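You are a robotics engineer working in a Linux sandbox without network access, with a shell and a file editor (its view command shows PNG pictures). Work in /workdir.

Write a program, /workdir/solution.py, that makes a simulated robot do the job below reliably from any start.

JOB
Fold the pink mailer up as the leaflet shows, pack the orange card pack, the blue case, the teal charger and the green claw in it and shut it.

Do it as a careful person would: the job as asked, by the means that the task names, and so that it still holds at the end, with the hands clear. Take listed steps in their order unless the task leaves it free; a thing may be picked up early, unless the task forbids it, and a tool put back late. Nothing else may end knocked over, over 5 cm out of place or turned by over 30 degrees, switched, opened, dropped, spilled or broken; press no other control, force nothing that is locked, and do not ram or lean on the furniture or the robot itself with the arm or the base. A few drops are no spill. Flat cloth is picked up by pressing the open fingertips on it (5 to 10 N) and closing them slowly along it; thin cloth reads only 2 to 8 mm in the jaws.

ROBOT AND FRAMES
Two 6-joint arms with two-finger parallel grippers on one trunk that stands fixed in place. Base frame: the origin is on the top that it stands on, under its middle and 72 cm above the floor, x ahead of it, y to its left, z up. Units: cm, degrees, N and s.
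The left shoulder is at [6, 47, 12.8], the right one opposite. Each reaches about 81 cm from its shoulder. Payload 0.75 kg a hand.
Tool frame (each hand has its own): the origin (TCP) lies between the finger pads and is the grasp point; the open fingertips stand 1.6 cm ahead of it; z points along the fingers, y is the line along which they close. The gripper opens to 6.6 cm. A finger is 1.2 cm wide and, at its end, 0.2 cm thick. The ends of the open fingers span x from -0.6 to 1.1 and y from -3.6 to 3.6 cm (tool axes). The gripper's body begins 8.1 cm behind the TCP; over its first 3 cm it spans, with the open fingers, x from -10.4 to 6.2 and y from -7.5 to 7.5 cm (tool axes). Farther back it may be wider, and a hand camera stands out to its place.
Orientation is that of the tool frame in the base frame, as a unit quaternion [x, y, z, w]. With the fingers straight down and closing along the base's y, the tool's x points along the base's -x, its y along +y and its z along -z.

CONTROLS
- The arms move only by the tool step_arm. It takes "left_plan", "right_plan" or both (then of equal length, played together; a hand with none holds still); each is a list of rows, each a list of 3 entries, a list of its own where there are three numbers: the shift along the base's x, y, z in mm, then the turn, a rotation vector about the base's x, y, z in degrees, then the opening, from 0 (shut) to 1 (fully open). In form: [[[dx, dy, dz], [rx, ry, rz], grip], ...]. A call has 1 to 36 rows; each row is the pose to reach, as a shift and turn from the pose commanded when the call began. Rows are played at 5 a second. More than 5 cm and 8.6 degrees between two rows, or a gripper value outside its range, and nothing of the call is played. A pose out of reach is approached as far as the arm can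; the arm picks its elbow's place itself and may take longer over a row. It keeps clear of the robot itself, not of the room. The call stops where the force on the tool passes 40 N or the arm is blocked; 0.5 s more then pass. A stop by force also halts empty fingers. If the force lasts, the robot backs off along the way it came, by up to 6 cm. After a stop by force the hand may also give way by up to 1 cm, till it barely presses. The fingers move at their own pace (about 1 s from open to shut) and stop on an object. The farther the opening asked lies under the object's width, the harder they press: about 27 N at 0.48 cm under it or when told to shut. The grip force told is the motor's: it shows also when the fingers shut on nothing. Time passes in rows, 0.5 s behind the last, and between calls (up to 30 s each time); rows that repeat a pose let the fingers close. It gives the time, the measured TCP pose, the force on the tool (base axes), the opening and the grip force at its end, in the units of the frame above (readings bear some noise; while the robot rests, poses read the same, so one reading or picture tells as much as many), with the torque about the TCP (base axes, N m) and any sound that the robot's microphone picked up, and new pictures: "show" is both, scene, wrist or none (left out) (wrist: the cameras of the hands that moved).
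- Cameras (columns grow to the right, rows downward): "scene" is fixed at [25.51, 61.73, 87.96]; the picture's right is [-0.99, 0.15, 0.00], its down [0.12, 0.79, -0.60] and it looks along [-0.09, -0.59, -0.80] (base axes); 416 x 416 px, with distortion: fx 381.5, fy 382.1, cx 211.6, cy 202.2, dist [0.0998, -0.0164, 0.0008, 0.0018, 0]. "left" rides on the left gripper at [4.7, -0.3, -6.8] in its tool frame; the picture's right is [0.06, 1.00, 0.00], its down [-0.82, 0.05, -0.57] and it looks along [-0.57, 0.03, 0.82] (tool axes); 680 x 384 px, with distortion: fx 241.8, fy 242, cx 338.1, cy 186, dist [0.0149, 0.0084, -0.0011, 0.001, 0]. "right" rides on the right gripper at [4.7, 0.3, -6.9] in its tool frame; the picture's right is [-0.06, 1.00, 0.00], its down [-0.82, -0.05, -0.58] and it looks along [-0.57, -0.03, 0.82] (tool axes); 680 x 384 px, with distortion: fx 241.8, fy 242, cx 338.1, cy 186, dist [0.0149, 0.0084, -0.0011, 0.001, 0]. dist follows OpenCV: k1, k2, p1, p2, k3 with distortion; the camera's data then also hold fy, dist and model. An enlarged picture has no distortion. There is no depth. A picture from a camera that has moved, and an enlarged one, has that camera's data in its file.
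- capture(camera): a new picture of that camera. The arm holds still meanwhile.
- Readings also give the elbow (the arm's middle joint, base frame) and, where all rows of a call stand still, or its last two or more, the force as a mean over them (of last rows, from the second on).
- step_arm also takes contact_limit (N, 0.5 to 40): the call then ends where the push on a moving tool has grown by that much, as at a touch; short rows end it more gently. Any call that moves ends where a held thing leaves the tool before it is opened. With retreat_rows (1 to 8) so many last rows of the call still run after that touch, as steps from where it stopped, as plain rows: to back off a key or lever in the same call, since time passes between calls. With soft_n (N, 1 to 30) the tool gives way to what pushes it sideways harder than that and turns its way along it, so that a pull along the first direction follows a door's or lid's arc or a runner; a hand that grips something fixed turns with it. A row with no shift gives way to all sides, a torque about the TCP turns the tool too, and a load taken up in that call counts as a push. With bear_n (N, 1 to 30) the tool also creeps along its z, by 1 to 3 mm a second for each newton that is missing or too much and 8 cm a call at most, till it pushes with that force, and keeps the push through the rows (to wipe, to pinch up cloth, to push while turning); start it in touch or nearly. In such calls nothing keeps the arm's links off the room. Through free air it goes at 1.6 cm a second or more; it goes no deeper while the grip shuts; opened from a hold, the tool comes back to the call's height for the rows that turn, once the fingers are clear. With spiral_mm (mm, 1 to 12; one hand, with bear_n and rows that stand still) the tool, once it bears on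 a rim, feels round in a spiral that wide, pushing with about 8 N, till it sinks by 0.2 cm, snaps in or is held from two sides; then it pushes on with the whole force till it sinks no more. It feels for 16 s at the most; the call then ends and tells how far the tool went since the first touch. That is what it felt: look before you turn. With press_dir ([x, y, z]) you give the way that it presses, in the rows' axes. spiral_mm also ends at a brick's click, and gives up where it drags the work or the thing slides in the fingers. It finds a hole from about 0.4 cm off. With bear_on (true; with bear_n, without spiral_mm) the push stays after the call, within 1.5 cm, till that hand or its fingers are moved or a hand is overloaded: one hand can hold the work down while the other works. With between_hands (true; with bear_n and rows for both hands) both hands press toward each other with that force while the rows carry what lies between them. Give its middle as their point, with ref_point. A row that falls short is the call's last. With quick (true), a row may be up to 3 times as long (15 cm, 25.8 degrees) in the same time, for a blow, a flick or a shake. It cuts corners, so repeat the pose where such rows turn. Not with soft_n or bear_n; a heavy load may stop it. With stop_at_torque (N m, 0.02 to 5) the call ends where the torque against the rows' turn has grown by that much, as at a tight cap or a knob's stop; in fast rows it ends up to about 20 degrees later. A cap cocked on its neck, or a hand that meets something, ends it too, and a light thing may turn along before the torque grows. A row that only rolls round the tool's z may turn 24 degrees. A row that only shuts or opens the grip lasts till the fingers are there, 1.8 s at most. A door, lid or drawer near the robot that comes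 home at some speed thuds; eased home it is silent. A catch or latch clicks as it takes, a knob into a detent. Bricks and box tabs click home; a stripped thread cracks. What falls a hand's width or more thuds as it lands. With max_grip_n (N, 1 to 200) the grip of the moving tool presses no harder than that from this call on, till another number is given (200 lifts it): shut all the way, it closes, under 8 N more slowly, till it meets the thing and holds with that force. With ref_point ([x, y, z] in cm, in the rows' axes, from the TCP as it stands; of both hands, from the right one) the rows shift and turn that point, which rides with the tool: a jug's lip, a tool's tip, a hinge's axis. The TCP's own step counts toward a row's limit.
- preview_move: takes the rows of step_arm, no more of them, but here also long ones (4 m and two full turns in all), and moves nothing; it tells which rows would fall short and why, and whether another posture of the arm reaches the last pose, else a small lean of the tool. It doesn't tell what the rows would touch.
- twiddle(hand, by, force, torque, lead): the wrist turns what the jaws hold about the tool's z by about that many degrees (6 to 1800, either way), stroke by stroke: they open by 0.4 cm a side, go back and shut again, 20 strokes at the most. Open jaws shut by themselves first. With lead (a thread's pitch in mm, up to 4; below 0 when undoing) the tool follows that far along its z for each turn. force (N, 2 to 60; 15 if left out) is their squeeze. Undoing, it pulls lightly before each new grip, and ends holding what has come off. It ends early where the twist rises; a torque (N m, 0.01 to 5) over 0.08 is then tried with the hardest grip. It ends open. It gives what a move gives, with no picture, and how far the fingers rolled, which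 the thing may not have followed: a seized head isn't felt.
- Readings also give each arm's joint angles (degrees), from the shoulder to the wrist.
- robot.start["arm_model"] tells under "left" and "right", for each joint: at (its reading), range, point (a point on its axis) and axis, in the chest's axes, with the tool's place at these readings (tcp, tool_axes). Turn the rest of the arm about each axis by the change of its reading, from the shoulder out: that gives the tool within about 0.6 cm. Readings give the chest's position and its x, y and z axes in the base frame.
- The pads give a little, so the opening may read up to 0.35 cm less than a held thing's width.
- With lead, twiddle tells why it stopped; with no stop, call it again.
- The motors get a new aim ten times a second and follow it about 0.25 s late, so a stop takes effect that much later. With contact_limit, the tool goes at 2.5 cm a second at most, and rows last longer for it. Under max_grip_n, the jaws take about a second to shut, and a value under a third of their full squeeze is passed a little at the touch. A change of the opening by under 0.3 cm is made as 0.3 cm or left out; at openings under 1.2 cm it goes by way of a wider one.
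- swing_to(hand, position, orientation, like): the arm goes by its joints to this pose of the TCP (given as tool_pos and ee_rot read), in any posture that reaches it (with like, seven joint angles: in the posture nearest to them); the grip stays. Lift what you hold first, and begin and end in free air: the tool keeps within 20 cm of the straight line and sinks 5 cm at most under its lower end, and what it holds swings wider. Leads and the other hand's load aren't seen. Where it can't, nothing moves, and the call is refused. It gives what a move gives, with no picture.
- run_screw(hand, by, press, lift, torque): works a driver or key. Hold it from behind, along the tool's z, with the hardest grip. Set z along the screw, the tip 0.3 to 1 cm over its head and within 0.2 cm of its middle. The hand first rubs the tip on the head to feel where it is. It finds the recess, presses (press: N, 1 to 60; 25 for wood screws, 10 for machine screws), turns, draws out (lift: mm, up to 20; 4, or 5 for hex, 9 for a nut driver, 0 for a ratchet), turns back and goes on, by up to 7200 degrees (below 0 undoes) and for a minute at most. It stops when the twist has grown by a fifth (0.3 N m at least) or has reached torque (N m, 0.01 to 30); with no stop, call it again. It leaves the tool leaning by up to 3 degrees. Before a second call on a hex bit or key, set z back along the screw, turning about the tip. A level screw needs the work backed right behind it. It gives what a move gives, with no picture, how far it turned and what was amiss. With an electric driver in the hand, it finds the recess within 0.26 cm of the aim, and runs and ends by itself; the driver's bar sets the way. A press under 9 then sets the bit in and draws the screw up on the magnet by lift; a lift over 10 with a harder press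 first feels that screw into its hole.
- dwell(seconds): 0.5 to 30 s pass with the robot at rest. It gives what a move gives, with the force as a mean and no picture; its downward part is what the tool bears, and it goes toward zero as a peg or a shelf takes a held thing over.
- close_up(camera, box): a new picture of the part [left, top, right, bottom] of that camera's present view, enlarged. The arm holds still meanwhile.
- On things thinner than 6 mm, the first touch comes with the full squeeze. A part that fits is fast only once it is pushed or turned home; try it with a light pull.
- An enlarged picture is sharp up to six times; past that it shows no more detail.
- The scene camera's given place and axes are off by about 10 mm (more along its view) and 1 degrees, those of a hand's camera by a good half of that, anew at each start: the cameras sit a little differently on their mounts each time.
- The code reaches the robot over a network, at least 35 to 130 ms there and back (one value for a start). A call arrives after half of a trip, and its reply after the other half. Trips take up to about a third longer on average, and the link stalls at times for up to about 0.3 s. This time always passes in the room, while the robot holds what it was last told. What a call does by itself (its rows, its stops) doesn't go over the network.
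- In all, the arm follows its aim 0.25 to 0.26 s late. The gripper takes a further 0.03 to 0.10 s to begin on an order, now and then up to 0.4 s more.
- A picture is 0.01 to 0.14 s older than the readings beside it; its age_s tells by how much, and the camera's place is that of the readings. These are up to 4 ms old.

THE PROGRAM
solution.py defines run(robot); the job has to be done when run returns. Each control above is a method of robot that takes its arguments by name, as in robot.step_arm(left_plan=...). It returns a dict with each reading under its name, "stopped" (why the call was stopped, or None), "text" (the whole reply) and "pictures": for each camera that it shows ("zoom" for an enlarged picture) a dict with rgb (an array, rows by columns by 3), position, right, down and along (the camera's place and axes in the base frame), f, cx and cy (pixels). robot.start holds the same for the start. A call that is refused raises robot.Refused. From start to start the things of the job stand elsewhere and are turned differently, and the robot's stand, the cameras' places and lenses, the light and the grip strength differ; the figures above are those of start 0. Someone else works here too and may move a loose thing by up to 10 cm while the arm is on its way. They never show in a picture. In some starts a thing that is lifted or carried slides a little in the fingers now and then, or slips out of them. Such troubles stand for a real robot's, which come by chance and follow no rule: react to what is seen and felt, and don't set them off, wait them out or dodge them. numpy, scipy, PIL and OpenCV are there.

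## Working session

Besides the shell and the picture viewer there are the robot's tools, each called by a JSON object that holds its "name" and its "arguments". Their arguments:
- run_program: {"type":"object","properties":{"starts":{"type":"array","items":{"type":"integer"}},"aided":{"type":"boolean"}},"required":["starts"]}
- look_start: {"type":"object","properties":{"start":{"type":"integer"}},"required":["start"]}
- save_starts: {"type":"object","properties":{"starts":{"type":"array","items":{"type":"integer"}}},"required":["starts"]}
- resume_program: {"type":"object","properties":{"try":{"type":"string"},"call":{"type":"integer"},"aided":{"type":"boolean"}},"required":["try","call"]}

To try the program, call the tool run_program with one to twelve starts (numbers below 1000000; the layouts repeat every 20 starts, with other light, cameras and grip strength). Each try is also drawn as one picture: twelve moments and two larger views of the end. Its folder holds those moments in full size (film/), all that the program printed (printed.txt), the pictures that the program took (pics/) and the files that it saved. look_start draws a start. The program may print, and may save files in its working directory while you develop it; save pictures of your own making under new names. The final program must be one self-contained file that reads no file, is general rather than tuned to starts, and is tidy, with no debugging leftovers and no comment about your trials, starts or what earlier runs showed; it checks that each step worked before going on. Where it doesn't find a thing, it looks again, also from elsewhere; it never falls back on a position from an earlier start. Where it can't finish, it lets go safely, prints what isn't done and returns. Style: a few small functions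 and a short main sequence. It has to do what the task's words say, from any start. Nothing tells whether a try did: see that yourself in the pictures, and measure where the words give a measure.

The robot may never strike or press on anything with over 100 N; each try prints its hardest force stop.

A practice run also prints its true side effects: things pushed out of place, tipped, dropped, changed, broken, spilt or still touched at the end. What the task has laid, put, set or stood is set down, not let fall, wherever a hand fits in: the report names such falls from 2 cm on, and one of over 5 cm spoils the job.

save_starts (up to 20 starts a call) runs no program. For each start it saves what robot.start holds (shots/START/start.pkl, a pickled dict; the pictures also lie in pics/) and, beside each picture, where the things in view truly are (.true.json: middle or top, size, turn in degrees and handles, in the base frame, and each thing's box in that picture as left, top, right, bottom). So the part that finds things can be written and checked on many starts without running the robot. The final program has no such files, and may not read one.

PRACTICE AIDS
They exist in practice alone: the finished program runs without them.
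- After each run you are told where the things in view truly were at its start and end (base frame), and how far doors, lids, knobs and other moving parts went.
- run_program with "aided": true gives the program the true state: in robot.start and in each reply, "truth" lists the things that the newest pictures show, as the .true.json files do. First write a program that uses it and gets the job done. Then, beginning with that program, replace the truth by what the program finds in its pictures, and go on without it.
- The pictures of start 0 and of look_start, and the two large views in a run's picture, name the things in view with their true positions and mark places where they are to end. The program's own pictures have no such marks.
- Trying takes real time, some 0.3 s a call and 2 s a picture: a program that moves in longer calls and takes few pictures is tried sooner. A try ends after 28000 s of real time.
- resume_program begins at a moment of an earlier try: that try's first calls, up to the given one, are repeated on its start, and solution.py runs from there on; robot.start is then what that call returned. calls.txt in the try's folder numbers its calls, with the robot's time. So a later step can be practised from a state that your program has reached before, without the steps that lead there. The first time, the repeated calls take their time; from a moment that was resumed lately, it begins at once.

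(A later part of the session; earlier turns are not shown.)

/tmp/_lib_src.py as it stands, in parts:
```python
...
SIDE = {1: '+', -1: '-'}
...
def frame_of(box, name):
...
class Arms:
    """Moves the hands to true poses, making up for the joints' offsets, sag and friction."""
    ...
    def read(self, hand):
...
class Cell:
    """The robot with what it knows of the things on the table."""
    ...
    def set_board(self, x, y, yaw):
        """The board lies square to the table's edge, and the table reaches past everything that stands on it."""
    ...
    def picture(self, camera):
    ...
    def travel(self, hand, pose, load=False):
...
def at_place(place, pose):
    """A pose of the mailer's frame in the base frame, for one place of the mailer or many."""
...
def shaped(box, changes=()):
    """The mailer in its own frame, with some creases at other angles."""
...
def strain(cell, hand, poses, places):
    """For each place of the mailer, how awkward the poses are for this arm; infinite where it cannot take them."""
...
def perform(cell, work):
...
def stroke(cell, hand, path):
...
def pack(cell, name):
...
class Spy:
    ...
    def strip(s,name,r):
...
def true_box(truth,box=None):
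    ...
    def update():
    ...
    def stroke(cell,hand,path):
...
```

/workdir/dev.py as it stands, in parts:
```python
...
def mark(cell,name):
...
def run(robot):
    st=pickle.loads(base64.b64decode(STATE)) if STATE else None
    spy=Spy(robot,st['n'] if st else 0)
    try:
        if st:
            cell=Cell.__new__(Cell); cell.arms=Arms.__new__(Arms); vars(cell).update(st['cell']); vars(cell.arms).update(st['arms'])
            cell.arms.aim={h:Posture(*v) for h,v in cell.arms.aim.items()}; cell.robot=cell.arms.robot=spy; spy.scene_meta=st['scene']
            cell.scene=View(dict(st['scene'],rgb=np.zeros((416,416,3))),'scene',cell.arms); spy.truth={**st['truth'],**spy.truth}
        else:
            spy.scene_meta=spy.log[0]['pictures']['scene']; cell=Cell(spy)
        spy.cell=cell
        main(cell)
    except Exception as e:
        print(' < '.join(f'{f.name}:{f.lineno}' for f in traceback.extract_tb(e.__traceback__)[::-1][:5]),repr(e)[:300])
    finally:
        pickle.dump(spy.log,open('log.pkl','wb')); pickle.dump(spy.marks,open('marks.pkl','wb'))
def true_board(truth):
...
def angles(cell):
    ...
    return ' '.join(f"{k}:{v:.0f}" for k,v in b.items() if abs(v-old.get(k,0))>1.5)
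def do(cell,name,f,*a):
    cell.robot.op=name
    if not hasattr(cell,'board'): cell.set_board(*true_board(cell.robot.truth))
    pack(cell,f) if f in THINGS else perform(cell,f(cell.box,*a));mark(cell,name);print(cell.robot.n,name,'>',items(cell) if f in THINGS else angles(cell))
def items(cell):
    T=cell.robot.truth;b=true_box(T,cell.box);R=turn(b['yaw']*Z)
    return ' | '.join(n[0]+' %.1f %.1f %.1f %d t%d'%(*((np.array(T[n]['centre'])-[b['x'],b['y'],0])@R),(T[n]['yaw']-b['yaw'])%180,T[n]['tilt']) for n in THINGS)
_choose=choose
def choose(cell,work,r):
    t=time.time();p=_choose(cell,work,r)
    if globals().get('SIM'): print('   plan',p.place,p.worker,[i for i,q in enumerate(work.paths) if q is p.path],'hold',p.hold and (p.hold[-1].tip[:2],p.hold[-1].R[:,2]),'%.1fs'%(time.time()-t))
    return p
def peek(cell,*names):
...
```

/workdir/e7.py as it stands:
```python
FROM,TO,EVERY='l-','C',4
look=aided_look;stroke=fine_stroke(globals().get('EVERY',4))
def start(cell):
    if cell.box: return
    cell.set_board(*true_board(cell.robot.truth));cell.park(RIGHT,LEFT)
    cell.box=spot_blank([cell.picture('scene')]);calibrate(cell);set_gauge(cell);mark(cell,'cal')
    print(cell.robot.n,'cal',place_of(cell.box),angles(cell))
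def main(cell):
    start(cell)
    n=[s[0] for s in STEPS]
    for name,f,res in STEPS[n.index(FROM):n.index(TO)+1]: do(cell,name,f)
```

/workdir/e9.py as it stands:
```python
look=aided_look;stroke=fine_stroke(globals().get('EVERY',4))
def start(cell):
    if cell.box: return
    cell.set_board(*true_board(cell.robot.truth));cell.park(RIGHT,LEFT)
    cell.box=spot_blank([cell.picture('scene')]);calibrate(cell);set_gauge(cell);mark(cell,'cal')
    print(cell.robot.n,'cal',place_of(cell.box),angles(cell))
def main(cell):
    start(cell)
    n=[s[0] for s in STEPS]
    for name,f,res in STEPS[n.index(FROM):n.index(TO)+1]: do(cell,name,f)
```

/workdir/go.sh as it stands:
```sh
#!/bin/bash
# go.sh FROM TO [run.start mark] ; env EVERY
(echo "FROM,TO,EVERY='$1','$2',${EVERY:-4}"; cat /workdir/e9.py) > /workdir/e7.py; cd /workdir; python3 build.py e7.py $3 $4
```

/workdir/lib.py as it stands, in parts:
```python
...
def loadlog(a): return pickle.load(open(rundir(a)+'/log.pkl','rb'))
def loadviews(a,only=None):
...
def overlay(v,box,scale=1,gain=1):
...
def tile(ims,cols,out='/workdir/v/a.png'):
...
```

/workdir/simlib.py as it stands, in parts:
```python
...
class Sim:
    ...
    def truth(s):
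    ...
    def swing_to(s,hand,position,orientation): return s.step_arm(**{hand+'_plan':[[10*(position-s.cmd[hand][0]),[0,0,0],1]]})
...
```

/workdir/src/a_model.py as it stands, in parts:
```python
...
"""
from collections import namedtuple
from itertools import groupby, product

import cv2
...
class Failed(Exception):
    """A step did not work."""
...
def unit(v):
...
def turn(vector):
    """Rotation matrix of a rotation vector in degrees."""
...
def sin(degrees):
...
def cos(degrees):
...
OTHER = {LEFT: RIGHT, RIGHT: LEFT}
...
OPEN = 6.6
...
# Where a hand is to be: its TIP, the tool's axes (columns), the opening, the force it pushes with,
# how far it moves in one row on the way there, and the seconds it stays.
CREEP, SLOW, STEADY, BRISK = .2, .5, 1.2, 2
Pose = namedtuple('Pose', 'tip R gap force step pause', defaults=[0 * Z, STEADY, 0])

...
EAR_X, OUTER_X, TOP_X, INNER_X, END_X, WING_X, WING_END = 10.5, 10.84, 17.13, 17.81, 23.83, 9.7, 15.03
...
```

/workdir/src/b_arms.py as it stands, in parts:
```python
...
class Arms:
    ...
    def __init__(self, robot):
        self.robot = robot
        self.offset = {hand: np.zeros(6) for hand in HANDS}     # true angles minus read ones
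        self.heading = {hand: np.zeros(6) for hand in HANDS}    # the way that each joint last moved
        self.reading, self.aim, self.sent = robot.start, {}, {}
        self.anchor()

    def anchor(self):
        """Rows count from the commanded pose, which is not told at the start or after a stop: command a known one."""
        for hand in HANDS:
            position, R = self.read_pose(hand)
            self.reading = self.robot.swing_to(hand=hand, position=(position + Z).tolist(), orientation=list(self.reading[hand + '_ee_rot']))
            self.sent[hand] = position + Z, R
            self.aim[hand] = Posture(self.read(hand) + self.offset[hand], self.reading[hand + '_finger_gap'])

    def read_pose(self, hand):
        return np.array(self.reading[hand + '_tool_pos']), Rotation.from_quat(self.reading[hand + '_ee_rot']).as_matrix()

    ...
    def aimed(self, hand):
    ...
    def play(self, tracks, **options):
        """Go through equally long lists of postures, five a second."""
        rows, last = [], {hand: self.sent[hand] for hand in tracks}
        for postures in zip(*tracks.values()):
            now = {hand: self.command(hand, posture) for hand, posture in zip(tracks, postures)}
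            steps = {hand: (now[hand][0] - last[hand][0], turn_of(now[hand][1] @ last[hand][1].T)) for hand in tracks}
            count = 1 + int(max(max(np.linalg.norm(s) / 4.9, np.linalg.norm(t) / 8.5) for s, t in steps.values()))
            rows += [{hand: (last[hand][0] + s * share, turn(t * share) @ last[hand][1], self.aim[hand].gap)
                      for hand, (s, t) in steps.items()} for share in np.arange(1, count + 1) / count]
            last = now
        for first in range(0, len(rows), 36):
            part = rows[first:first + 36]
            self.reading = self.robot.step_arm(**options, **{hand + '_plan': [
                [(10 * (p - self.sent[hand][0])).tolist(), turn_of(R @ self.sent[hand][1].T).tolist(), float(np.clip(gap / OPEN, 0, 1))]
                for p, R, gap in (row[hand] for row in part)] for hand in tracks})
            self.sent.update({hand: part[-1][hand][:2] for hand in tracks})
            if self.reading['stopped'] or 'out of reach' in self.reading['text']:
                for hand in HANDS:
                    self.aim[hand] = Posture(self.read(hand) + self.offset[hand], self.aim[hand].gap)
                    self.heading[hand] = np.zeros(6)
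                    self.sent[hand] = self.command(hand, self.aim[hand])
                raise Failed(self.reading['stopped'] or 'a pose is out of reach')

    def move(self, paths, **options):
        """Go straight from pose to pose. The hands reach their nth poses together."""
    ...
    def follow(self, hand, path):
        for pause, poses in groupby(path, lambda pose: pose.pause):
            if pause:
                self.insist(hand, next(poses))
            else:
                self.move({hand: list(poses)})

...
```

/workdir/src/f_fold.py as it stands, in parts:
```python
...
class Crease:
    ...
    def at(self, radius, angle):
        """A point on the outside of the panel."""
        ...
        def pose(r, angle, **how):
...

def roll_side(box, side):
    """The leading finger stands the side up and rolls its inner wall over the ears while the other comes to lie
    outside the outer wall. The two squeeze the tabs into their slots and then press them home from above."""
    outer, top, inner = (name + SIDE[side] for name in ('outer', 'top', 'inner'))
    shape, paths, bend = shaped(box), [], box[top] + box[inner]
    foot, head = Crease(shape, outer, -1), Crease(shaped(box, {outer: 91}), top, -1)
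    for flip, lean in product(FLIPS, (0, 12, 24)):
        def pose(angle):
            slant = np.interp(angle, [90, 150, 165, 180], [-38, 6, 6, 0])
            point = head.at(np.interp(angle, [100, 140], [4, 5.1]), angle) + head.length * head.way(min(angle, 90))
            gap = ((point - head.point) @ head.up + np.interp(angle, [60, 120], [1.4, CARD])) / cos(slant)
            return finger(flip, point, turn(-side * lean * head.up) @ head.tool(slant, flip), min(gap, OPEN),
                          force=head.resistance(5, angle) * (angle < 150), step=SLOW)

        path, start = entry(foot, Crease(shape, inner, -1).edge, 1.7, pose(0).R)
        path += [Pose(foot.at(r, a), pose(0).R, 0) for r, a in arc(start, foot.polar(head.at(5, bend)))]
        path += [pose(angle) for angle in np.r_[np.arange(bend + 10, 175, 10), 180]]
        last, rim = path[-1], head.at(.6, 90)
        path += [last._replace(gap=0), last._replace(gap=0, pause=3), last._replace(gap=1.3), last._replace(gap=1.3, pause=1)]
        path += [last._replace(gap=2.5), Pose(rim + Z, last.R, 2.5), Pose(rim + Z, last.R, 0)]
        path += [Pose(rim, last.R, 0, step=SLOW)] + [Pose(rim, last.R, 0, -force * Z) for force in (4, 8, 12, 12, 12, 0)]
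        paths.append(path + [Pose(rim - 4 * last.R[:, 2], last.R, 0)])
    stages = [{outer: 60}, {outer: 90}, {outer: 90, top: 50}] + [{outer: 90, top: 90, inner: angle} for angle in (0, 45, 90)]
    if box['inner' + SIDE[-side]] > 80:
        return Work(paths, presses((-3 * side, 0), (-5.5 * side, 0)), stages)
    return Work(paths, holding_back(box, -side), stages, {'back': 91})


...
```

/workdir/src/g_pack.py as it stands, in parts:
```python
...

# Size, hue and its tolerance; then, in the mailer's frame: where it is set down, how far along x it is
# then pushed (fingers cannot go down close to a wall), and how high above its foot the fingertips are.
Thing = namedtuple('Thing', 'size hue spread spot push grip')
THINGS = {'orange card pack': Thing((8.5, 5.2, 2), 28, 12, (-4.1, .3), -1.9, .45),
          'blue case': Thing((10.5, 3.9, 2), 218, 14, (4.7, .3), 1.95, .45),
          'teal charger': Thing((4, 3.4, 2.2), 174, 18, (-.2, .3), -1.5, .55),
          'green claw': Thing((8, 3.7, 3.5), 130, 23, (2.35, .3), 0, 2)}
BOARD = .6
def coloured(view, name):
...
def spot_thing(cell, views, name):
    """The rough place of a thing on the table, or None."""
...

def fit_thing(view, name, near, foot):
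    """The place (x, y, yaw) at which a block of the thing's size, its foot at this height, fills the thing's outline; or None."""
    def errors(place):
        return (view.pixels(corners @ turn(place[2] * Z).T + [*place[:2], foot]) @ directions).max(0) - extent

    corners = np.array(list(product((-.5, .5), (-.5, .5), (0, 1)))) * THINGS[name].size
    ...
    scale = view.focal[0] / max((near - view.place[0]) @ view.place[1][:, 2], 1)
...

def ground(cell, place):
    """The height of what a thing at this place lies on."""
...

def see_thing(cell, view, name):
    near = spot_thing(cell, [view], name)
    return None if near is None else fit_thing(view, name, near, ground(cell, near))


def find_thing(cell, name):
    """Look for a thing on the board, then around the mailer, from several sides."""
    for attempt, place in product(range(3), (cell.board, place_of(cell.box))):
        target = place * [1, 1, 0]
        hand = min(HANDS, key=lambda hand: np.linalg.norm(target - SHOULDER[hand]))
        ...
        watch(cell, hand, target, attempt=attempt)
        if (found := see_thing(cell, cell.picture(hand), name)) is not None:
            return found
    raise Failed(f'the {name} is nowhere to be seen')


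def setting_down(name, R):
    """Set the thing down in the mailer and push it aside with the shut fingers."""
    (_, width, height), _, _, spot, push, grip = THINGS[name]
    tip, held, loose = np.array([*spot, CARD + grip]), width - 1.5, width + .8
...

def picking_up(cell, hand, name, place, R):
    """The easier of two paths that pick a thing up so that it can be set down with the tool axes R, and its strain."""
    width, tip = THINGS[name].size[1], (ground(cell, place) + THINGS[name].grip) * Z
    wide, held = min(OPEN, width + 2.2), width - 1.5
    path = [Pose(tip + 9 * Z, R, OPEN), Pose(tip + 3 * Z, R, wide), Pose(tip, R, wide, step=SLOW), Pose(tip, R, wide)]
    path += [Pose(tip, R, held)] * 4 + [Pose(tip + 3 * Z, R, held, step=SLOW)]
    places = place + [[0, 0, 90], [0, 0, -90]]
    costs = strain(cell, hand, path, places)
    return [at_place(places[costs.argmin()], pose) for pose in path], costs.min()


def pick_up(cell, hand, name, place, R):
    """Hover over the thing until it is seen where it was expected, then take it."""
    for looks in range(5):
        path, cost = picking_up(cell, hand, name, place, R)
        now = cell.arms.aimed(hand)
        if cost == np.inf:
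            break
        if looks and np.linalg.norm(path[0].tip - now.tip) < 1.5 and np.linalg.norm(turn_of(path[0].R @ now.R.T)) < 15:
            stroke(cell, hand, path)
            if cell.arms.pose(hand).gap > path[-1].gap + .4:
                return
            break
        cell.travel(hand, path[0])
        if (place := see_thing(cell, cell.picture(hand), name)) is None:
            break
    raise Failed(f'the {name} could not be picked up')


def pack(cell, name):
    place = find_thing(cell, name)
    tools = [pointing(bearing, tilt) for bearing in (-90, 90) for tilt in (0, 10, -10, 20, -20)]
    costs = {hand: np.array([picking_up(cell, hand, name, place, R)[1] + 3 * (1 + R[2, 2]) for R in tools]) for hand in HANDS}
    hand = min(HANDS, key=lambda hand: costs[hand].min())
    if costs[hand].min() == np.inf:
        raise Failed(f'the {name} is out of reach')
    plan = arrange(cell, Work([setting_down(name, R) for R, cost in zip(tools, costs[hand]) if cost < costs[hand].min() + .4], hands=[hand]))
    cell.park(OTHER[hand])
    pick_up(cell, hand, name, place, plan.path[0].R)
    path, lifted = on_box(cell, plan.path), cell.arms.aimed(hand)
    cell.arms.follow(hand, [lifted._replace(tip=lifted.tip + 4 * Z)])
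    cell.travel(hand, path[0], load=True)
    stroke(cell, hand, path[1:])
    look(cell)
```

View /workdir/runs/037_start10/film.png

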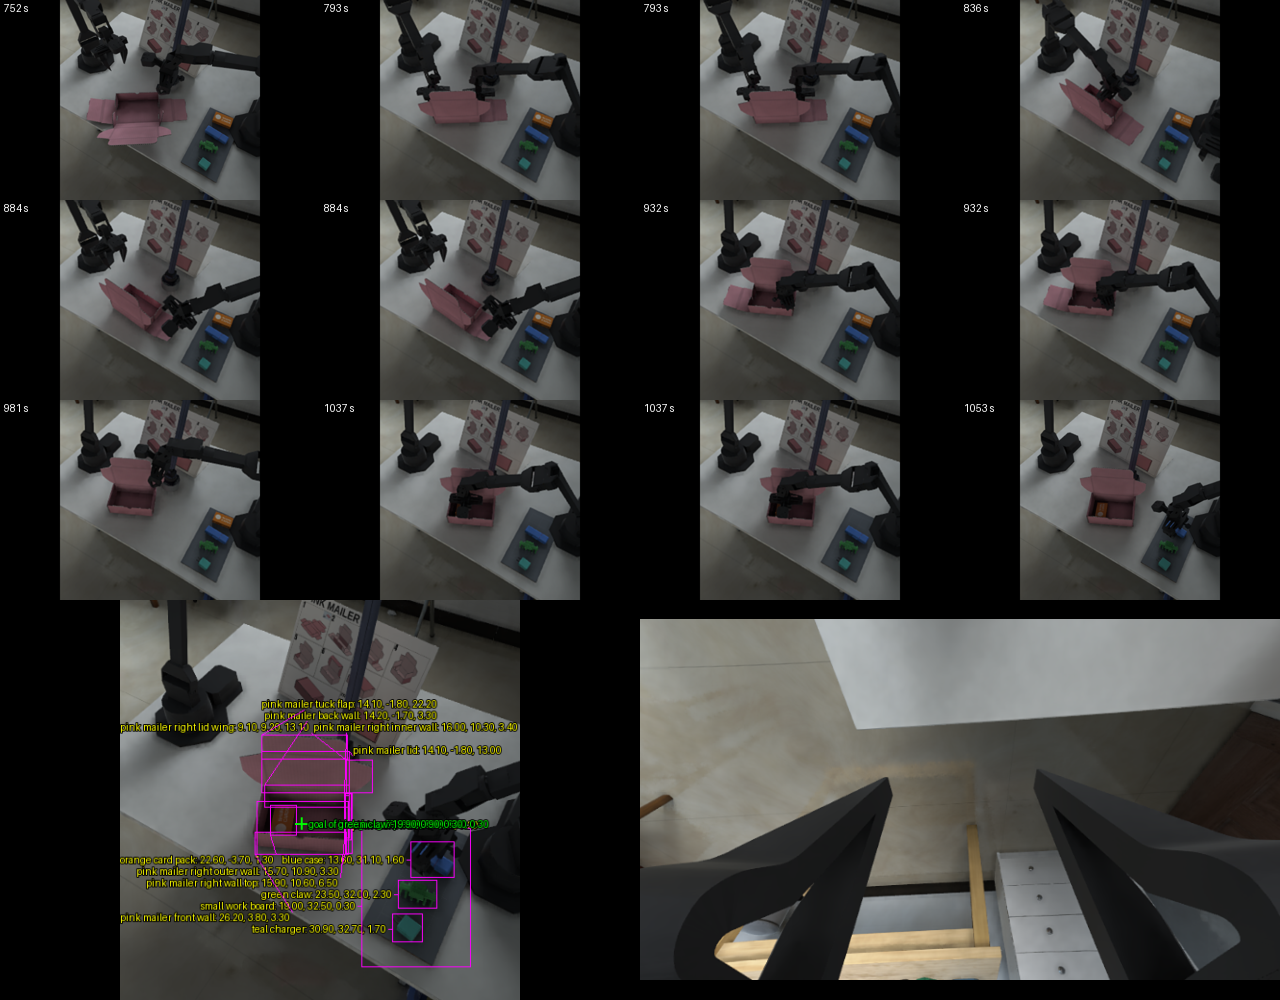

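```bash
cd /workdir && cat > an6.py <<'E'
exec(open('lib.py').read())
def tabs(r,lo,hi,s):
    T={}
    for e in loadlog(r):
        T.update({t['name']:t for t in e.get('truth',[])})
        if lo<=e['n']<=hi and 'clock' in e:
            b=true_box(T,e['box']);R,sh=frame_of(shaped(b),'inner'+SIDE[s]);p=R@[24.08*s,3.5,.15]+sh
            print(e['n'],[b[k+SIDE[s]] for k in('outer','top','inner','front ear','back ear')],b['front'],b['back'],'tab',np.round(p[[0,2]],3).tolist(),e.get('heard',''))
if __name__=='__main__' and len(sys.argv)>1: tabs(sys.argv[1],int(sys.argv[2]),int(sys.argv[3]),int(sys.argv[4]))
E
python3 an6.py 36 378 392 1 | sed -n '1,2p;7,20p'; python3 an6.py 37 447 457 -1; python3 an6.py 33 379 383 1
```

```text
378 [89.7, 94.2, 67.3, 89.7, 89.6] 88.1 90.1 tab [8.174, 0.458] 
379 [89.9, 73.4, 106.8, 89.6, 89.6] 88.1 90.1 tab [10.211, 0.365] 
384 [89.9, 73.4, 106.8, 89.6, 89.6] 88.1 90.1 tab [10.211, 0.365] 
385 [89.7, 76.0, 103.1, 89.6, 89.6] 88.1 90.1 tab [10.083, 0.339] 
386 [89.7, 76.9, 102.3, 89.6, 89.6] 88.1 90.1 tab [10.091, 0.329] 
387 [89.7, 77.0, 102.2, 89.6, 89.6] 88.1 90.1 tab [10.091, 0.328] 
388 [89.7, 77.1, 102.1, 89.6, 89.6] 88.1 90.1 tab [10.091, 0.326] 
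389 [89.6, 81.9, 97.3, 89.6, 89.6] 88.1 90.1 tab [10.08, 0.272] click, click
390 [89.6, 84.8, 94.5, 89.6, 89.6] 88.1 90.1 tab [10.087, 0.237] 
391 [89.6, 86.4, 92.9, 89.6, 89.6] 88.1 90.1 tab [10.085, 0.218] 
392 [89.6, 86.8, 92.6, 89.6, 89.6] 88.1 90.1 tab [10.096, 0.213] 
447 [89.1, 92.6, 70.2, 89.6, 89.9] 91.2 89.7 tab [-8.311, 0.459] 
448 [90.1, 69.4, 110.7, 89.7, 89.7] 91.2 89.7 tab [-10.214, 0.408] 
449 [90.0, 69.4, 110.6, 89.6, 89.6] 91.2 89.7 tab [-10.203, 0.409] 
450 [90.0, 69.5, 110.6, 89.6, 89.6] 91.2 89.7 tab [-10.214, 0.408] 
451 [90.0, 69.5, 110.5, 89.6, 89.6] 91.2 89.7 tab [-10.203, 0.408] 
452 [89.9, 69.3, 109.5, 89.6, 89.6] 91.2 89.7 tab [-10.073, 0.413] 
453 [89.9, 69.3, 109.5, 89.6, 89.6] 91.2 89.7 tab [-10.073, 0.413] 
454 [89.9, 69.3, 109.4, 89.6, 89.6] 91.2 89.7 tab [-10.062, 0.413] 
455 [89.9, 69.4, 109.3, 89.6, 89.6] 91.2 89.7 tab [-10.062, 0.412] 
456 [89.9, 69.3, 109.4, 89.6, 89.6] 91.1 89.7 tab [-10.062, 0.413] 
457 [89.9, 69.3, 109.3, 89.6, 89.6] 91.1 89.7 tab [-10.051, 0.414] 
379 [89.3, 77.8, 92.1, 89.5, 89.6] 88.1 90.4 tab [9.079, 0.432] 
380 [90.0, 70.6, 109.5, 89.6, 89.6] 88.1 90.4 tab [10.21, 0.396] 
381 [89.7, 77.5, 101.7, 89.6, 89.6] 88.1 90.4 tab [10.089, 0.322] 
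382 [89.7, 78.3, 101.0, 89.6, 89.6] 88.1 90.4 tab [10.098, 0.312] 
383 [89.7, 78.5, 100.7, 89.6, 90.1] 88.1 90.4 tab [10.087, 0.31] 
```

```bash
cd /workdir
python3 - <<'E'
exec(open('lib.py').read())
V=loadviews('37',(465,477,492,494))
tile([overlay(v,None,1,1.3) for v in V],2)
E
```

```text
(no output)
```

View /workdir/v/a.png

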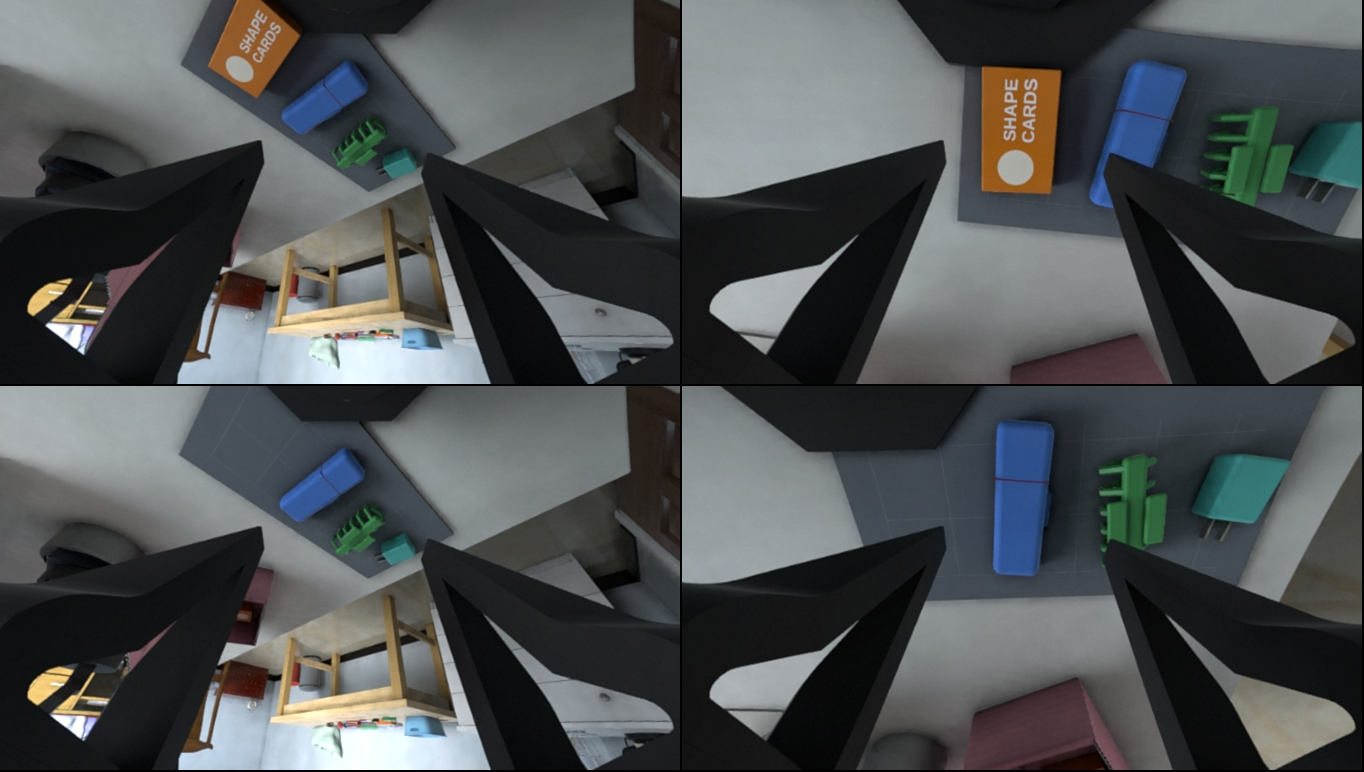

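```bash
cd /workdir && python3 - <<'E'
def sub(p,*pairs):
    s=open(p).read()
    for a,b in pairs:
        assert s.count(a)==1,(p,a,s.count(a));s=s.replace(a,b)
    open(p,'w').write(s)
open('ed.py','w').write('''def sub(p,*pairs):
    s=open(p).read()
    for a,b in pairs:
        assert s.count(a)==1,(p,a,s.count(a));s=s.replace(a,b)
    open(p,'w').write(s)
def redef(p,name,new):
    """replace a top-level def (or class) by new text"""
    import re
    s=open(p).read();m=re.search(r'^(def|class) '+name+r'\\b.*?(?=^\\S|\\Z)',s,re.S|re.M)
    old=m.group(0).rstrip('\\n');assert s.count(old)==1
    open(p,'w').write(s.replace(old+'\\n\\n\\n','') if not new else s.replace(old,new.strip('\\n')))
''')
from ed import *
sub('src/a_model.py',("""# how far it moves in one row on the way there, and the seconds it stays.""","""# how far it moves in one row on the way there, the seconds it stays, and how hard it may squeeze."""),
("'tip R gap force step pause', defaults=[0 * Z, STEADY, 0]","'tip R gap force step pause squeeze', defaults=[0 * Z, STEADY, 0, 200]"))
sub('src/b_arms.py',("""        for pause, poses in groupby(path, lambda pose: pose.pause):""","""        for (pause, squeeze), poses in groupby(path, lambda pose: (pose.pause, pose.squeeze)):"""),
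("self.move({hand: list(poses)})","self.move({hand: list(poses)}, max_grip_n=squeeze)"),
("        self.anchor()\n","        self.clicks = 0\n        self.anchor()\n"),
("            if self.reading['stopped'] or","            self.clicks += str(self.reading.get('heard')).count('click')\n            if self.reading['stopped'] or"))
s=open('src/f_fold.py').read()
a=s.index("        last, rim = path[-1], head.at(.6, 90)");b=s.index("    stages = [{outer: 60}")
s=s[:a]+"        paths.append(path + locking(side, path[-1].R))\n"+s[b:]
s=s.replace('''def roll_side(box, side):
    """The leading finger stands the side up and rolls its inner wall over the ears while the other comes to lie
    outside the outer wall. The two squeeze the tabs into their slots and then press them home from above."""''','''def locking(side, R):
    """Squeeze a rolled side, slide down it with an easy grip so that the tabs find their slots, and press them home from above."""
    foot, rim = Pose(np.array([EAR_X * side, -1, 1.5]), R, 0, step=SLOW), Pose(np.array([10.35 * side, -1, 6.6]), R, 0, step=SLOW)
    path = [foot, foot._replace(pause=2), foot._replace(force=-6 * Z)] + [foot._replace(force=-9 * Z, squeeze=4)] * 6
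    path += [foot._replace(gap=2.5), Pose(rim.tip + Z, R, 2.5), Pose(rim.tip + Z, R, 0)]
    return path + [rim._replace(force=-force * Z) for force in (0, 4, 8, 12, 12, 12, 12, 12, 0)] + [Pose(rim.tip - 4 * R[:, 2], R, 0)]


def roll_side(box, side):
    """The leading finger stands the side up and rolls its inner wall over the ears while the other comes to lie outside the outer wall."""''')
open('src/f_fold.py','w').write(s)
redef('src/g_pack.py','fit_thing','''
def fit_thing(view, name, near, placing, guesses):
    """The numbers x for which a block of the thing's size, at placing(x), fills the thing's outline; or None.
    Part of the thing may be hidden, so the block may reach beyond the outline in some directions."""
    def errors(x):
        R, foot = placing(x)
        beyond = ((view.pixels(corners @ R.T + foot) @ directions).max(0) - extent) / scale
        return np.where(beyond > 0, .3 * np.tanh(beyond / .3), beyond)

    size = np.array(THINGS[name].size)
    corners = np.array([np.multiply(corner, size - cut * THINGS[name].chamfer) + size / 2 * Z
                        for corner in product((-.5, .5), repeat=3) for cut in 2 - 2 * np.eye(3)])
    directions = np.array([cos(np.arange(0, 360, 10)), sin(np.arange(0, 360, 10))])
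    scale = view.focal[0] / max((near - view.place[0]) @ view.place[1][:, 2], 1)
    pixels = np.argwhere(cv2.morphologyEx(np.uint8(coloured(view, name)), cv2.MORPH_OPEN, np.ones((3, 3))))[:, ::-1]
    pixels = pixels[np.linalg.norm(pixels - view.pixels(near), axis=1) < (size[0] + 1) * scale]
    if len(pixels) < .3 * size[0] * size[1] * scale ** 2:
        return None
    extent = (pixels @ directions).max(0)
    best = min((least_squares(errors, guess, loss='soft_l1', f_scale=.2, x_scale=[1, 1, 15]) for guess in guesses), key=lambda fit: fit.cost)
    global LAST; LAST = best.fun
    return best.x if best.fun.min() > -1 and (abs(best.fun) < .22).mean() > .45 else None
''')
redef('src/g_pack.py','see_thing','''
def see_thing(cell, view, name):
    """The place (x, y, yaw) of a thing that lies in view, or None."""
    def placing(place):
        return turn(place[2] * Z), [*place[:2], ground(cell, near)]

    near = spot_thing(cell, [view], name)
    return None if near is None else fit_thing(view, name, near, placing, [[*near[:2], yaw] for yaw in range(10, 180, 30)])
''')
sub('src/g_pack.py',("# Size, hue and its tolerance;","# Size, how much its edges are rounded off, hue and its tolerance;"),("'size hue spread","'size chamfer hue spread"),
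("5.2, 2), 28","5.2, 2), 0, 28"),("3.9, 2), 218","3.9, 2), .4, 218"),("2.2), 174","2.2), .25, 174"),("3.5), 130","3.5), .9, 130"))
redef('src/g_pack.py','picking_up','''
def picking_up(cell, hand, name, place, R):
    """The easier of two paths that pick a thing up so that it can be set down with the tool axes R, and its strain."""
    (_, width, height), foot = THINGS[name].size, ground(cell, place) * Z
    tip, wide, held = foot + THINGS[name].grip * Z, min(OPEN, width + 2.2), width - 1.5
    path = [Pose(tip + 9 * Z, R, OPEN), Pose(foot + (height + .7) * Z, R, wide), Pose(tip, R, wide, step=CREEP), Pose(tip, R, wide)]
    path += [Pose(tip, R, held)] * 4 + [Pose(tip + 3 * Z, R, held, step=SLOW)]
    places = place + [[0, 0, 90], [0, 0, -90]]
    costs = strain(cell, hand, path, places)
    return [at_place(places[costs.argmin()], pose) for pose in path], costs.min()
''')
redef('src/g_pack.py','pick_up','''
def pick_up(cell, hand, name, place, R):
    """Come down on the thing in two stages, with a look at each in case it has been moved; then take it."""
    stage = 0
    for _ in range(9):
        path, cost = picking_up(cell, hand, name, place, R)
        if cost == np.inf:
            break
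        if stage == 2:
            stroke(cell, hand, path[1:])
            if holds(cell, hand, name):
                return
            break
        if stage:
            cell.arms.follow(hand, path[:2])
        else:
            cell.travel(hand, path[0])
        if (seen := see_thing(cell, cell.picture(hand), name)) is None:
            break
        print(' ', stage, seen, LAST.min().round(2), (abs(LAST) < .22).mean().round(2))
        if np.linalg.norm((seen - place)[:2]) > (2, .8)[stage] or abs(sin(seen[2] - place[2])) > .3:
            cell.arms.follow(hand, path[:1])
            place, stage = seen, 0
        else:
            place, stage = (seen, place)[stage], stage + 1
    raise Failed(f'the {name} could not be picked up')


def holds(cell, hand, name):
    return cell.arms.pose(hand).gap > cell.arms.aimed(hand).gap + .4
''')
sub('src/g_pack.py',("(_, width, height), _, _, spot, push, grip = THINGS[name]","(_, width, height), *_, spot, push, grip = THINGS[name]"),
("    cell.travel(hand, path[0], load=True)\n","    cell.picture(hand)\n    cell.travel(hand, path[0], load=True)\n    cell.picture(hand)\n"))
E
cat > t6.py <<'E'
exec(open('lib.py').read())
for r in sys.argv[1:]:
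  for v in loadviews(r):
    if v.camera=='scene' or 'small work board' not in v.truth: continue
    c=Cell.__new__(Cell);c.box=v.e['box'];b=v.truth['small work board'];c.set_board(*b['centre'][:2],b['yaw']-90);o=''
    for n in THINGS:
        p=see_thing(c,v,n)
        if p is not None and n in v.truth:
            t=v.truth[n];o+=' | %s d%.0f %.1f %.1f %.0f q%.1f %.2f'%(n[0],np.linalg.norm(v.place[0]-t['centre']),*(p[:2]-t['centre'][:2]),(p[2]-t['yaw']+90)%180-90,LAST.min(),(abs(LAST)<.22).mean())
    if o: print(v.e['n'],v.camera[0],o)
E
time python3 t6.py 37
```

```text
409 r  | b d63 -0.1 0.4 -0 q-0.3 0.56 | t d65 -0.2 -0.1 82 q-0.1 0.64 | g d63 -0.1 -1.1 -8 q-0.1 0.64
426 r  | b d64 0.6 0.6 8 q-0.2 0.58 | t d66 0.2 0.9 81 q-0.1 0.69 | g d63 -0.2 -1.2 -8 q-0.2 0.61
437 r  | o d60 -0.1 0.7 -1 q-0.3 0.97 | b d62 -0.1 0.6 -2 q-0.1 0.47
462 r  | o d60 -0.1 0.4 -0 q-0.4 0.97 | b d62 -0.2 0.2 0 q-0.2 0.61
465 l  | o d28 -0.1 0.5 -1 q-0.1 0.58 | b d30 -0.2 0.3 -0 q-0.1 1.00 | t d38 -0.3 1.1 -88 q-0.1 1.00 | g d33 -0.1 0.3 4 q-0.4 0.83
477 l  | o d18 0.0 0.3 -1 q-0.1 1.00 | b d20 -0.0 0.1 1 q-0.1 0.81 | t d30 -0.0 0.9 89 q-0.1 0.72 | g d24 0.5 0.2 12 q-0.6 0.53
489 l  | o d37 -0.3 0.2 -0 q-0.1 0.53
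492 l  | b d30 -0.3 0.4 -0 q-0.2 1.00 | t d38 -0.5 1.3 -87 q-0.1 1.00 | g d33 -0.1 0.4 4 q-0.3 0.81
494 l  | b d18 -0.1 0.1 -1 q-0.1 1.00 | t d23 -0.0 0.8 90 q-0.1 1.00 | g d19 0.2 -0.0 8 q-0.2 0.58
real	0m4.339s
user	0m3.878s
sys	0m0.613s
```

```bash
cd /workdir && sed -i 's/cell.arms=Arms.__new__(Arms); vars(cell)/cell.arms=Arms.__new__(Arms); cell.arms.clicks=0; vars(cell)/' dev.py && EVERY=4 ./go.sh R- C 37.10 l-
```

```text
/workdir/runs/037_start10 call 426
```

{"name": "resume_program", "arguments": {"try": "037_start10", "call": 426, "aided": true}}

```text
start 10: the program ran to its end; ended at 1027 s after 58 calls; force stops 0; side effects: none; picture: runs/038_start10/film.png
truly, at the start (base frame, cm): pink mailer middle [20.0, -2.3, 0.2], turned 107.0 degrees; orange card pack middle [7.5, 32.5, 1.6], turned 94.0 degrees; pink mailer inside top [19.6, -2.4, 0.3], turned 107.0 degrees; blue case middle [16.1, 32.9, 1.6], turned 84.0 degrees; teal charger middle [30.9, 32.7, 1.7], turned 170.0 degrees; green claw middle [23.5, 32.0, 2.4], turned 98.0 degrees; small work board middle [19.0, 32.5, 0.3], turned 90.0 degrees; pink mailer left inner wall middle [26.0, -22.3, 0.2], turned to 0.0 degrees (shut 90.0, open 0.0); pink mailer left wall top middle [25.0, -19.0, 0.2], turned to 0.0 degrees (shut 90.0, open 0.0); pink mailer right inner wall middle [13.9, 17.7, 0.2], turned to 0.0 degrees (shut 90.0, open 0.0); pink mailer left outer wall middle [24.0, -15.7, 0.2], turned to 0.0 degrees (shut 90.0, open 0.0); pink mailer right front ear middle [25.3, 13.4, 0.2], turned to -0.0 degrees (shut 90.0, open 0.0); pink mailer left front ear middle [33.1, -12.4, 0.2], turned to -0.0 degrees (shut 90.0, open 0.0); pink mailer right wall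 top middle [14.9, 14.4, 0.2], turned to 0.0 degrees (shut 90.0, open 0.0); pink mailer left back ear middle [14.6, -18.0, 0.2], turned to 0.0 degrees (shut 90.0, open 0.0); pink mailer right outer wall middle [15.9, 11.1, 0.2], turned to 0.0 degrees (shut 90.0, open 0.0)
truly, at the end (base frame, cm): pink mailer middle [18.2, -0.6, 0.2], turned 116.0 degrees; orange card pack middle [7.5, 31.4, 1.6], turned 94.0 degrees; pink mailer inside top [17.8, -0.8, 0.3], turned 116.0 degrees; blue case middle [16.1, 32.9, 1.6], turned 84.0 degrees; teal charger middle [30.9, 32.7, 1.7], turned 170.0 degrees; green claw middle [23.5, 32.0, 2.4], turned 98.0 degrees; small work board middle [19.0, 32.5, 0.3], turned 90.0 degrees; pink mailer right front ear middle [16.8, 10.4, 3.1], turned to 89.6 degrees (shut 90.0, open 0.0); pink mailer right outer wall middle [13.4, 9.1, 3.3], turned to 89.6 degrees (shut 90.0, open 0.0); pink mailer right wall top middle [13.6, 8.8, 6.5], turned to 86.6 degrees (shut 90.0, open 0.0); pink mailer right inner wall middle [13.7, 8.5, 3.4], turned to 92.7 degrees (shut 90.0, open 0.0); pink mailer right lid wing middle [6.9, 7.3, 13.1], turned to 0.6 degrees (shut 90.0, open 0.0); pink mailer front wall middle [24.1, 2.3, 3.3], turned to 91.2 degrees (shut 90.0, open 0.0); pink mailer back wall middle [12.2, -3.5, 3.3], turned to 89.6 degrees (shut 90.0, open 0.0); pink mailer lid middle [12.1, -3.6, 13.0], turned to 0.0 degrees (shut 90.0, open 0.0); pink mailer left lid wing middle [17.4, -14.4, 13.1], turned to -0.1 degrees (shut 90.0, open 0.0)
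truly, parts that move: pink mailer left inner wall turns from 90 (shut) to 0 (open) degrees: 0 at the start, 0 to 110.4 on the way, 88.6 at the end; pink mailer left wall top turns from 90 (shut) to 0 (open) degrees: 0 at the start, -0.1 to 98.4 on the way, 90.8 at the end; pink mailer right inner wall turns from 90 (shut) to 0 (open) degrees: 0 at the start, 0 to 92.7 on the way, 92.7 at the end; pink mailer left outer wall turns from 90 (shut) to 0 (open) degrees: 0 at the start, 0 to 90.4 on the way, 89.6 at the end; pink mailer right front ear turns from 90 (shut) to 0 (open) degrees: -0 at the start, -0 to 89.6 on the way, 89.6 at the end; pink mailer left front ear turns from 90 (shut) to 0 (open) degrees: -0 at the start, -0 to 90 on the way, 89.6 at the end; pink mailer right wall top turns from 90 (shut) to 0 (open) degrees: 0 at the start, 0 to 86.8 on the way, 86.6 at the end; pink mailer left back ear turns from 90 (shut) to 0 (open) degrees: 0 at the start, 0 to 90 on the way, 89.6 at the end
463 R- > front:91 back:90 outer+:90 top+:87 inner+:93 front ear+:90 back ear+:90 outer-:90 top-:91 inner-:88 front ear-:90 back ear-:90 x:20 y:-10 yaw:115
  0 [ 7.43 32.92 93.45] -0.01 1.0
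  1 [ 7.51 32.73 93.59] 0.0 1.0
play:343 < move:359 < follow:375 < pack:1341 < do:1427 Failed('stopped in row 2 (left hand): the held thing left the tool; the commanded pose is now the measured one')
```

```bash
cd /workdir; python3 an6.py 38 447 457 -1; cat > an7.py <<'E'
exec(open('lib.py').read())
r,lo,hi,h,names=sys.argv[1],int(sys.argv[2]),int(sys.argv[3]),{'l':LEFT,'r':RIGHT}[sys.argv[4]],sys.argv[5]
for e in loadlog(r):
    if lo<=e['n']<=hi:
        T={t['name']:t for t in e.get('truth',[])}
        A=Arms.__new__(Arms);A.reading=e;A.offset=e['offset']
        print(e['n'],e['call'][:4],e['tag'],e.get('clock'),*([A.pose(h).tip.round(1),e[h+'_finger_gap'],e[h+'_grasp_force']] if 'left_tool_pos' in e else []),*[n[0]+str(T[n]['centre'])+str(T[n]['yaw'])+' t%d'%T[n]['tilt'] for n in THINGS if n in T and n[0] in names],e.get('heard',''),(e.get('stopped') or '')[:60])
E
python3 an7.py 38 477 490 l o; python3 - <<'E'
exec(open('lib.py').read())
V=loadviews('38',range(477,490))
tile([overlay(v,None,1,1.3) for v in V],2)
E
```

```text
447 [89.3, 91.1, 72.1, 89.6, 89.9] 91.2 89.6 tab [-8.351, 0.455] 
448 [90.0, 69.7, 110.4, 89.6, 89.6] 91.1 89.6 tab [-10.213, 0.406] 
449 [90.0, 69.7, 110.4, 89.6, 89.6] 91.1 89.6 tab [-10.213, 0.406] 
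450 [90.0, 69.7, 110.4, 89.6, 89.6] 91.1 89.6 tab [-10.213, 0.406] 
451 [90.0, 70.4, 109.7, 89.6, 89.6] 91.1 89.6 tab [-10.21, 0.398] 
452 [90.0, 75.3, 105.0, 89.6, 89.6] 91.1 89.6 tab [-10.215, 0.343] 
453 [90.0, 76.5, 103.7, 89.6, 89.6] 91.1 89.6 tab [-10.201, 0.329] 
454 [89.6, 80.7, 98.6, 89.6, 89.6] 91.0 89.6 tab [-10.093, 0.286] click, click
455 [89.9, 84.1, 95.2, 89.6, 89.6] 90.9 89.6 tab [-10.087, 0.242] 
456 [89.6, 90.2, 89.1, 89.6, 89.6] 90.8 89.6 tab [-10.084, 0.173] 
457 [89.6, 90.8, 88.5, 89.6, 89.6] 90.8 89.6 tab [-10.084, 0.166] 
477 step  1014.3 [15.  11.2 22.4] 6.61 0.1 o[7.5, 32.5, 1.6]94.0 t0  
478 step  1016.5 [ 7.5 33.2 10.2] 6.61 0.0 o[7.5, 32.5, 1.6]94.0 t0  
479 capt  None o[7.5, 32.5, 1.6]94.0 t0  
480 step  1018.6 [ 7.5 33.   3.3] 6.61 0.0 o[7.5, 32.5, 1.6]94.0 t0  
481 capt  None o[7.5, 32.5, 1.6]94.0 t0  
482 step po l 1023.4 [ 7.4 33.   1. ] 5.1 32.3 o[7.5, 32.5, 1.6]94.0 t0  
483 step po l 1025.9 [ 7.3 32.8  4. ] 5.21 0.7 o[7.4, 32.3, 4.5]94.0 t28  
484 step  1027.2 [ 7.3 32.8  5. ] 3.75 0.1 o[7.5, 31.4, 1.6]94.0 t0  stopped in row 2 (left hand): the held thing left the tool; 
```

```bash
cd /workdir
python3 - <<'E'
from ed import *
sub('src/b_arms.py',("""            self.reading = self.robot.swing_to(hand=hand, position=(position + Z).tolist(), orientation=list(self.reading[hand + '_ee_rot']))
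""","""            self.reading = self.robot.swing_to(hand=hand, position=(position + Z).tolist(), orientation=list(self.reading[hand + '_ee_rot']),
                                               like=list(self.reading[hand + '_joint angles']))
"""),
("        self.clicks = 0\n","        self.clicks, self.last_moved = 0, LEFT\n"),
("""        rows, last = [], {hand: self.sent[hand] for hand in tracks}
""","""        rows, last, self.last_moved = [], {hand: self.sent[hand] for hand in tracks}, list(tracks)[0]
"""),
("""    def read_pose(self, hand):""","""    def back_off(self):
        \"\"\"Let go of whatever the hands hold and draw them back, the working hand first.\"\"\"
        for hand in self.last_moved, OTHER[self.last_moved]:
            tip, R, gap, *_ = self.pose(hand)
            if gap > .08 and self.reading[hand + '_grasp_force'] > 3:
                gap = min(gap + 2, OPEN)
            away = tip + 7 * unit(.5 * Z - R[:, 2]) * (tip[2] < 15 or gap < OPEN - .2)
            for pose in Pose(tip, R, gap), Pose(away, R, gap, step=SLOW):
                with suppress(Failed):
                    self.follow(hand, [pose] * 2)
        self.anchor()

    def read_pose(self, hand):"""))
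sub('src/a_model.py',("from collections import namedtuple\n","from collections import namedtuple\nfrom contextlib import suppress\n"))
redef('dev.py','do','''
def do(cell,name,f,*a):
    cell.robot.op=name
    if not hasattr(cell,'board'): cell.set_board(*true_board(cell.robot.truth))
    for k in range(4):
        try:
            pack(cell,f) if f in THINGS else perform(cell,f(cell.box,*a));break
        except Failed as e:
            print(cell.robot.n,name,str(e)[:70])
            if k==3 or f not in THINGS: raise
            cell.arms.back_off();look(cell)
    mark(cell,name);print(cell.robot.n,name,'>',items(cell) if f in THINGS else angles(cell))''')
E
EVERY=4 ./go.sh po C 38.10 R-
```

```text
/workdir/runs/038_start10 call 463
```

{"name": "resume_program", "arguments": {"try": "038_start10", "call": 463, "aided": true}}

```text
start 10: the program ran to its end; ended at 1152 s after 99 calls; force stops 0; side effects: none; picture: runs/039_start10/film.png
truly, at the start (base frame, cm): pink mailer middle [20.0, -2.3, 0.2], turned 107.0 degrees; orange card pack middle [7.5, 32.5, 1.6], turned 94.0 degrees; pink mailer inside top [19.6, -2.4, 0.3], turned 107.0 degrees; blue case middle [16.1, 32.9, 1.6], turned 84.0 degrees; teal charger middle [30.9, 32.7, 1.7], turned 170.0 degrees; green claw middle [23.5, 32.0, 2.4], turned 98.0 degrees; small work board middle [19.0, 32.5, 0.3], turned 90.0 degrees; pink mailer left inner wall middle [26.0, -22.3, 0.2], turned to 0.0 degrees (shut 90.0, open 0.0); pink mailer left wall top middle [25.0, -19.0, 0.2], turned to 0.0 degrees (shut 90.0, open 0.0); pink mailer right inner wall middle [13.9, 17.7, 0.2], turned to 0.0 degrees (shut 90.0, open 0.0); pink mailer left outer wall middle [24.0, -15.7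, 0.2], turned to 0.0 degrees (shut 90.0, open 0.0); pink mailer right front ear middle [25.3, 13.4, 0.2], turned to -0.0 degrees (shut 90.0, open 0.0); pink mailer left front ear middle [33.1, -12.4, 0.2], turned to -0.0 degrees (shut 90.0, open 0.0); pink mailer right wall top middle [14.9, 14.4, 0.2], turned to 0.0 degrees (shut 90.0, open 0.0); pink mailer left back ear middle [14.6, -18.0, 0.2], turned to 0.0 degrees (shut 90.0, open 0.0); pink mailer right outer wall middle [15.9, 11.1, 0.2], turned to 0.0 degrees (shut 90.0, open 0.0)
truly, at the end (base frame, cm): pink mailer middle [18.2, -1.6, 0.2], turned 115.0 degrees; orange card pack middle [21.2, -5.6, 1.3], turned -154.0 degrees; pink mailer inside top [17.8, -1.8, 0.3], turned 115.0 degrees; blue case middle [13.6, 31.2, 1.6], turned 83.0 degrees; teal charger middle [30.9, 32.7, 1.7], turned 170.0 degrees; green claw middle [23.5, 32.0, 2.4], turned 98.0 degrees; small work board middle [19.0, 32.5, 0.3], turned 90.0 degrees; pink mailer right front ear middle [16.9, 9.4, 3.1], turned to 89.6 degrees (shut 90.0, open 0.0); pink mailer right outer wall middle [13.5, 8.2, 3.3], turned to 89.6 degrees (shut 90.0, open 0.0); pink mailer right wall top middle [13.6, 7.9, 6.5], turned to 86.7 degrees (shut 90.0, open 0.0); pink mailer right inner wall middle [13.8, 7.5, 3.4], turned to 92.7 degrees (shut 90.0, open 0.0); pink mailer right lid wing middle [6.9, 6.4, 13.1], turned to 0.6 degrees (shut 90.0, open 0.0); pink mailer front wall middle [24.1, 1.2, 3.3], turned to 91.0 degrees (shut 90.0, open 0.0); pink mailer back wall middle [12.1, -4.5, 3.3], turned to 89.7 degrees (shut 90.0, open 0.0); pink mailer lid middle [12.1, -4.5, 13.0], turned to 0.1 degrees (shut 90.0, open 0.0); pink mailer left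 lid wing middle [17.3, -15.4, 13.1], turned to -0.1 degrees (shut 90.0, open 0.0)
truly, parts that move: pink mailer left inner wall turns from 90 (shut) to 0 (open) degrees: 0 at the start, 0 to 110.4 on the way, 88.5 at the end; pink mailer left wall top turns from 90 (shut) to 0 (open) degrees: 0 at the start, 0 to 98.4 on the way, 90.8 at the end; pink mailer right inner wall turns from 90 (shut) to 0 (open) degrees: 0 at the start, 0 to 92.7 on the way, 92.7 at the end; pink mailer left outer wall turns from 90 (shut) to 0 (open) degrees: 0 at the start, 0 to 90.4 on the way, 89.6 at the end; pink mailer right front ear turns from 90 (shut) to 0 (open) degrees: -0 at the start, -0 to 89.6 on the way, 89.6 at the end; pink mailer left front ear turns from 90 (shut) to 0 (open) degrees: -0 at the start, -0 to 90 on the way, 89.6 at the end; pink mailer right wall top turns from 90 (shut) to 0 (open) degrees: 0 at the start, 0 to 86.7 on the way, 86.7 at the end; pink mailer left back ear turns from 90 (shut) to 0 (open) degrees: 0 at the start, 0 to 90 on the way, 89.6 at the end
  0 [ 7.49 32.96 93.55] -0.04 1.0
  1 [ 7.52 32.74 93.73] 0.02 1.0
496 po > o -4.9 -1.0 1.3 91 t0 | b 32.2 -12.7 1.6 149 t0 | t 25.7 -26.0 1.7 55 t0 | g 28.2 -19.0 2.4 163 t0
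  0 [16.03 33.07 83.37] -0.08 1.0
  1 [13.53 31.36 82.36] -0.08 1.0
  0 [13.44 31.34 82.86] -0.09 1.0
508 pb the blue case could not be picked up
  0 [13.46 31.32 82.69] -0.05 1.0
526 pb the blue case could not be picked up
  0 [13.47 31.37 82.25] -0.09 1.0
544 pb the blue case could not be picked up
  0 [13.48 31.34 82.7 ] -0.07 1.0
562 pb the blue case could not be picked up
pick_up:1337 < pack:1353 < do:1443 < main:1489 < run:1407 Failed('the blue case could not be picked up')
```

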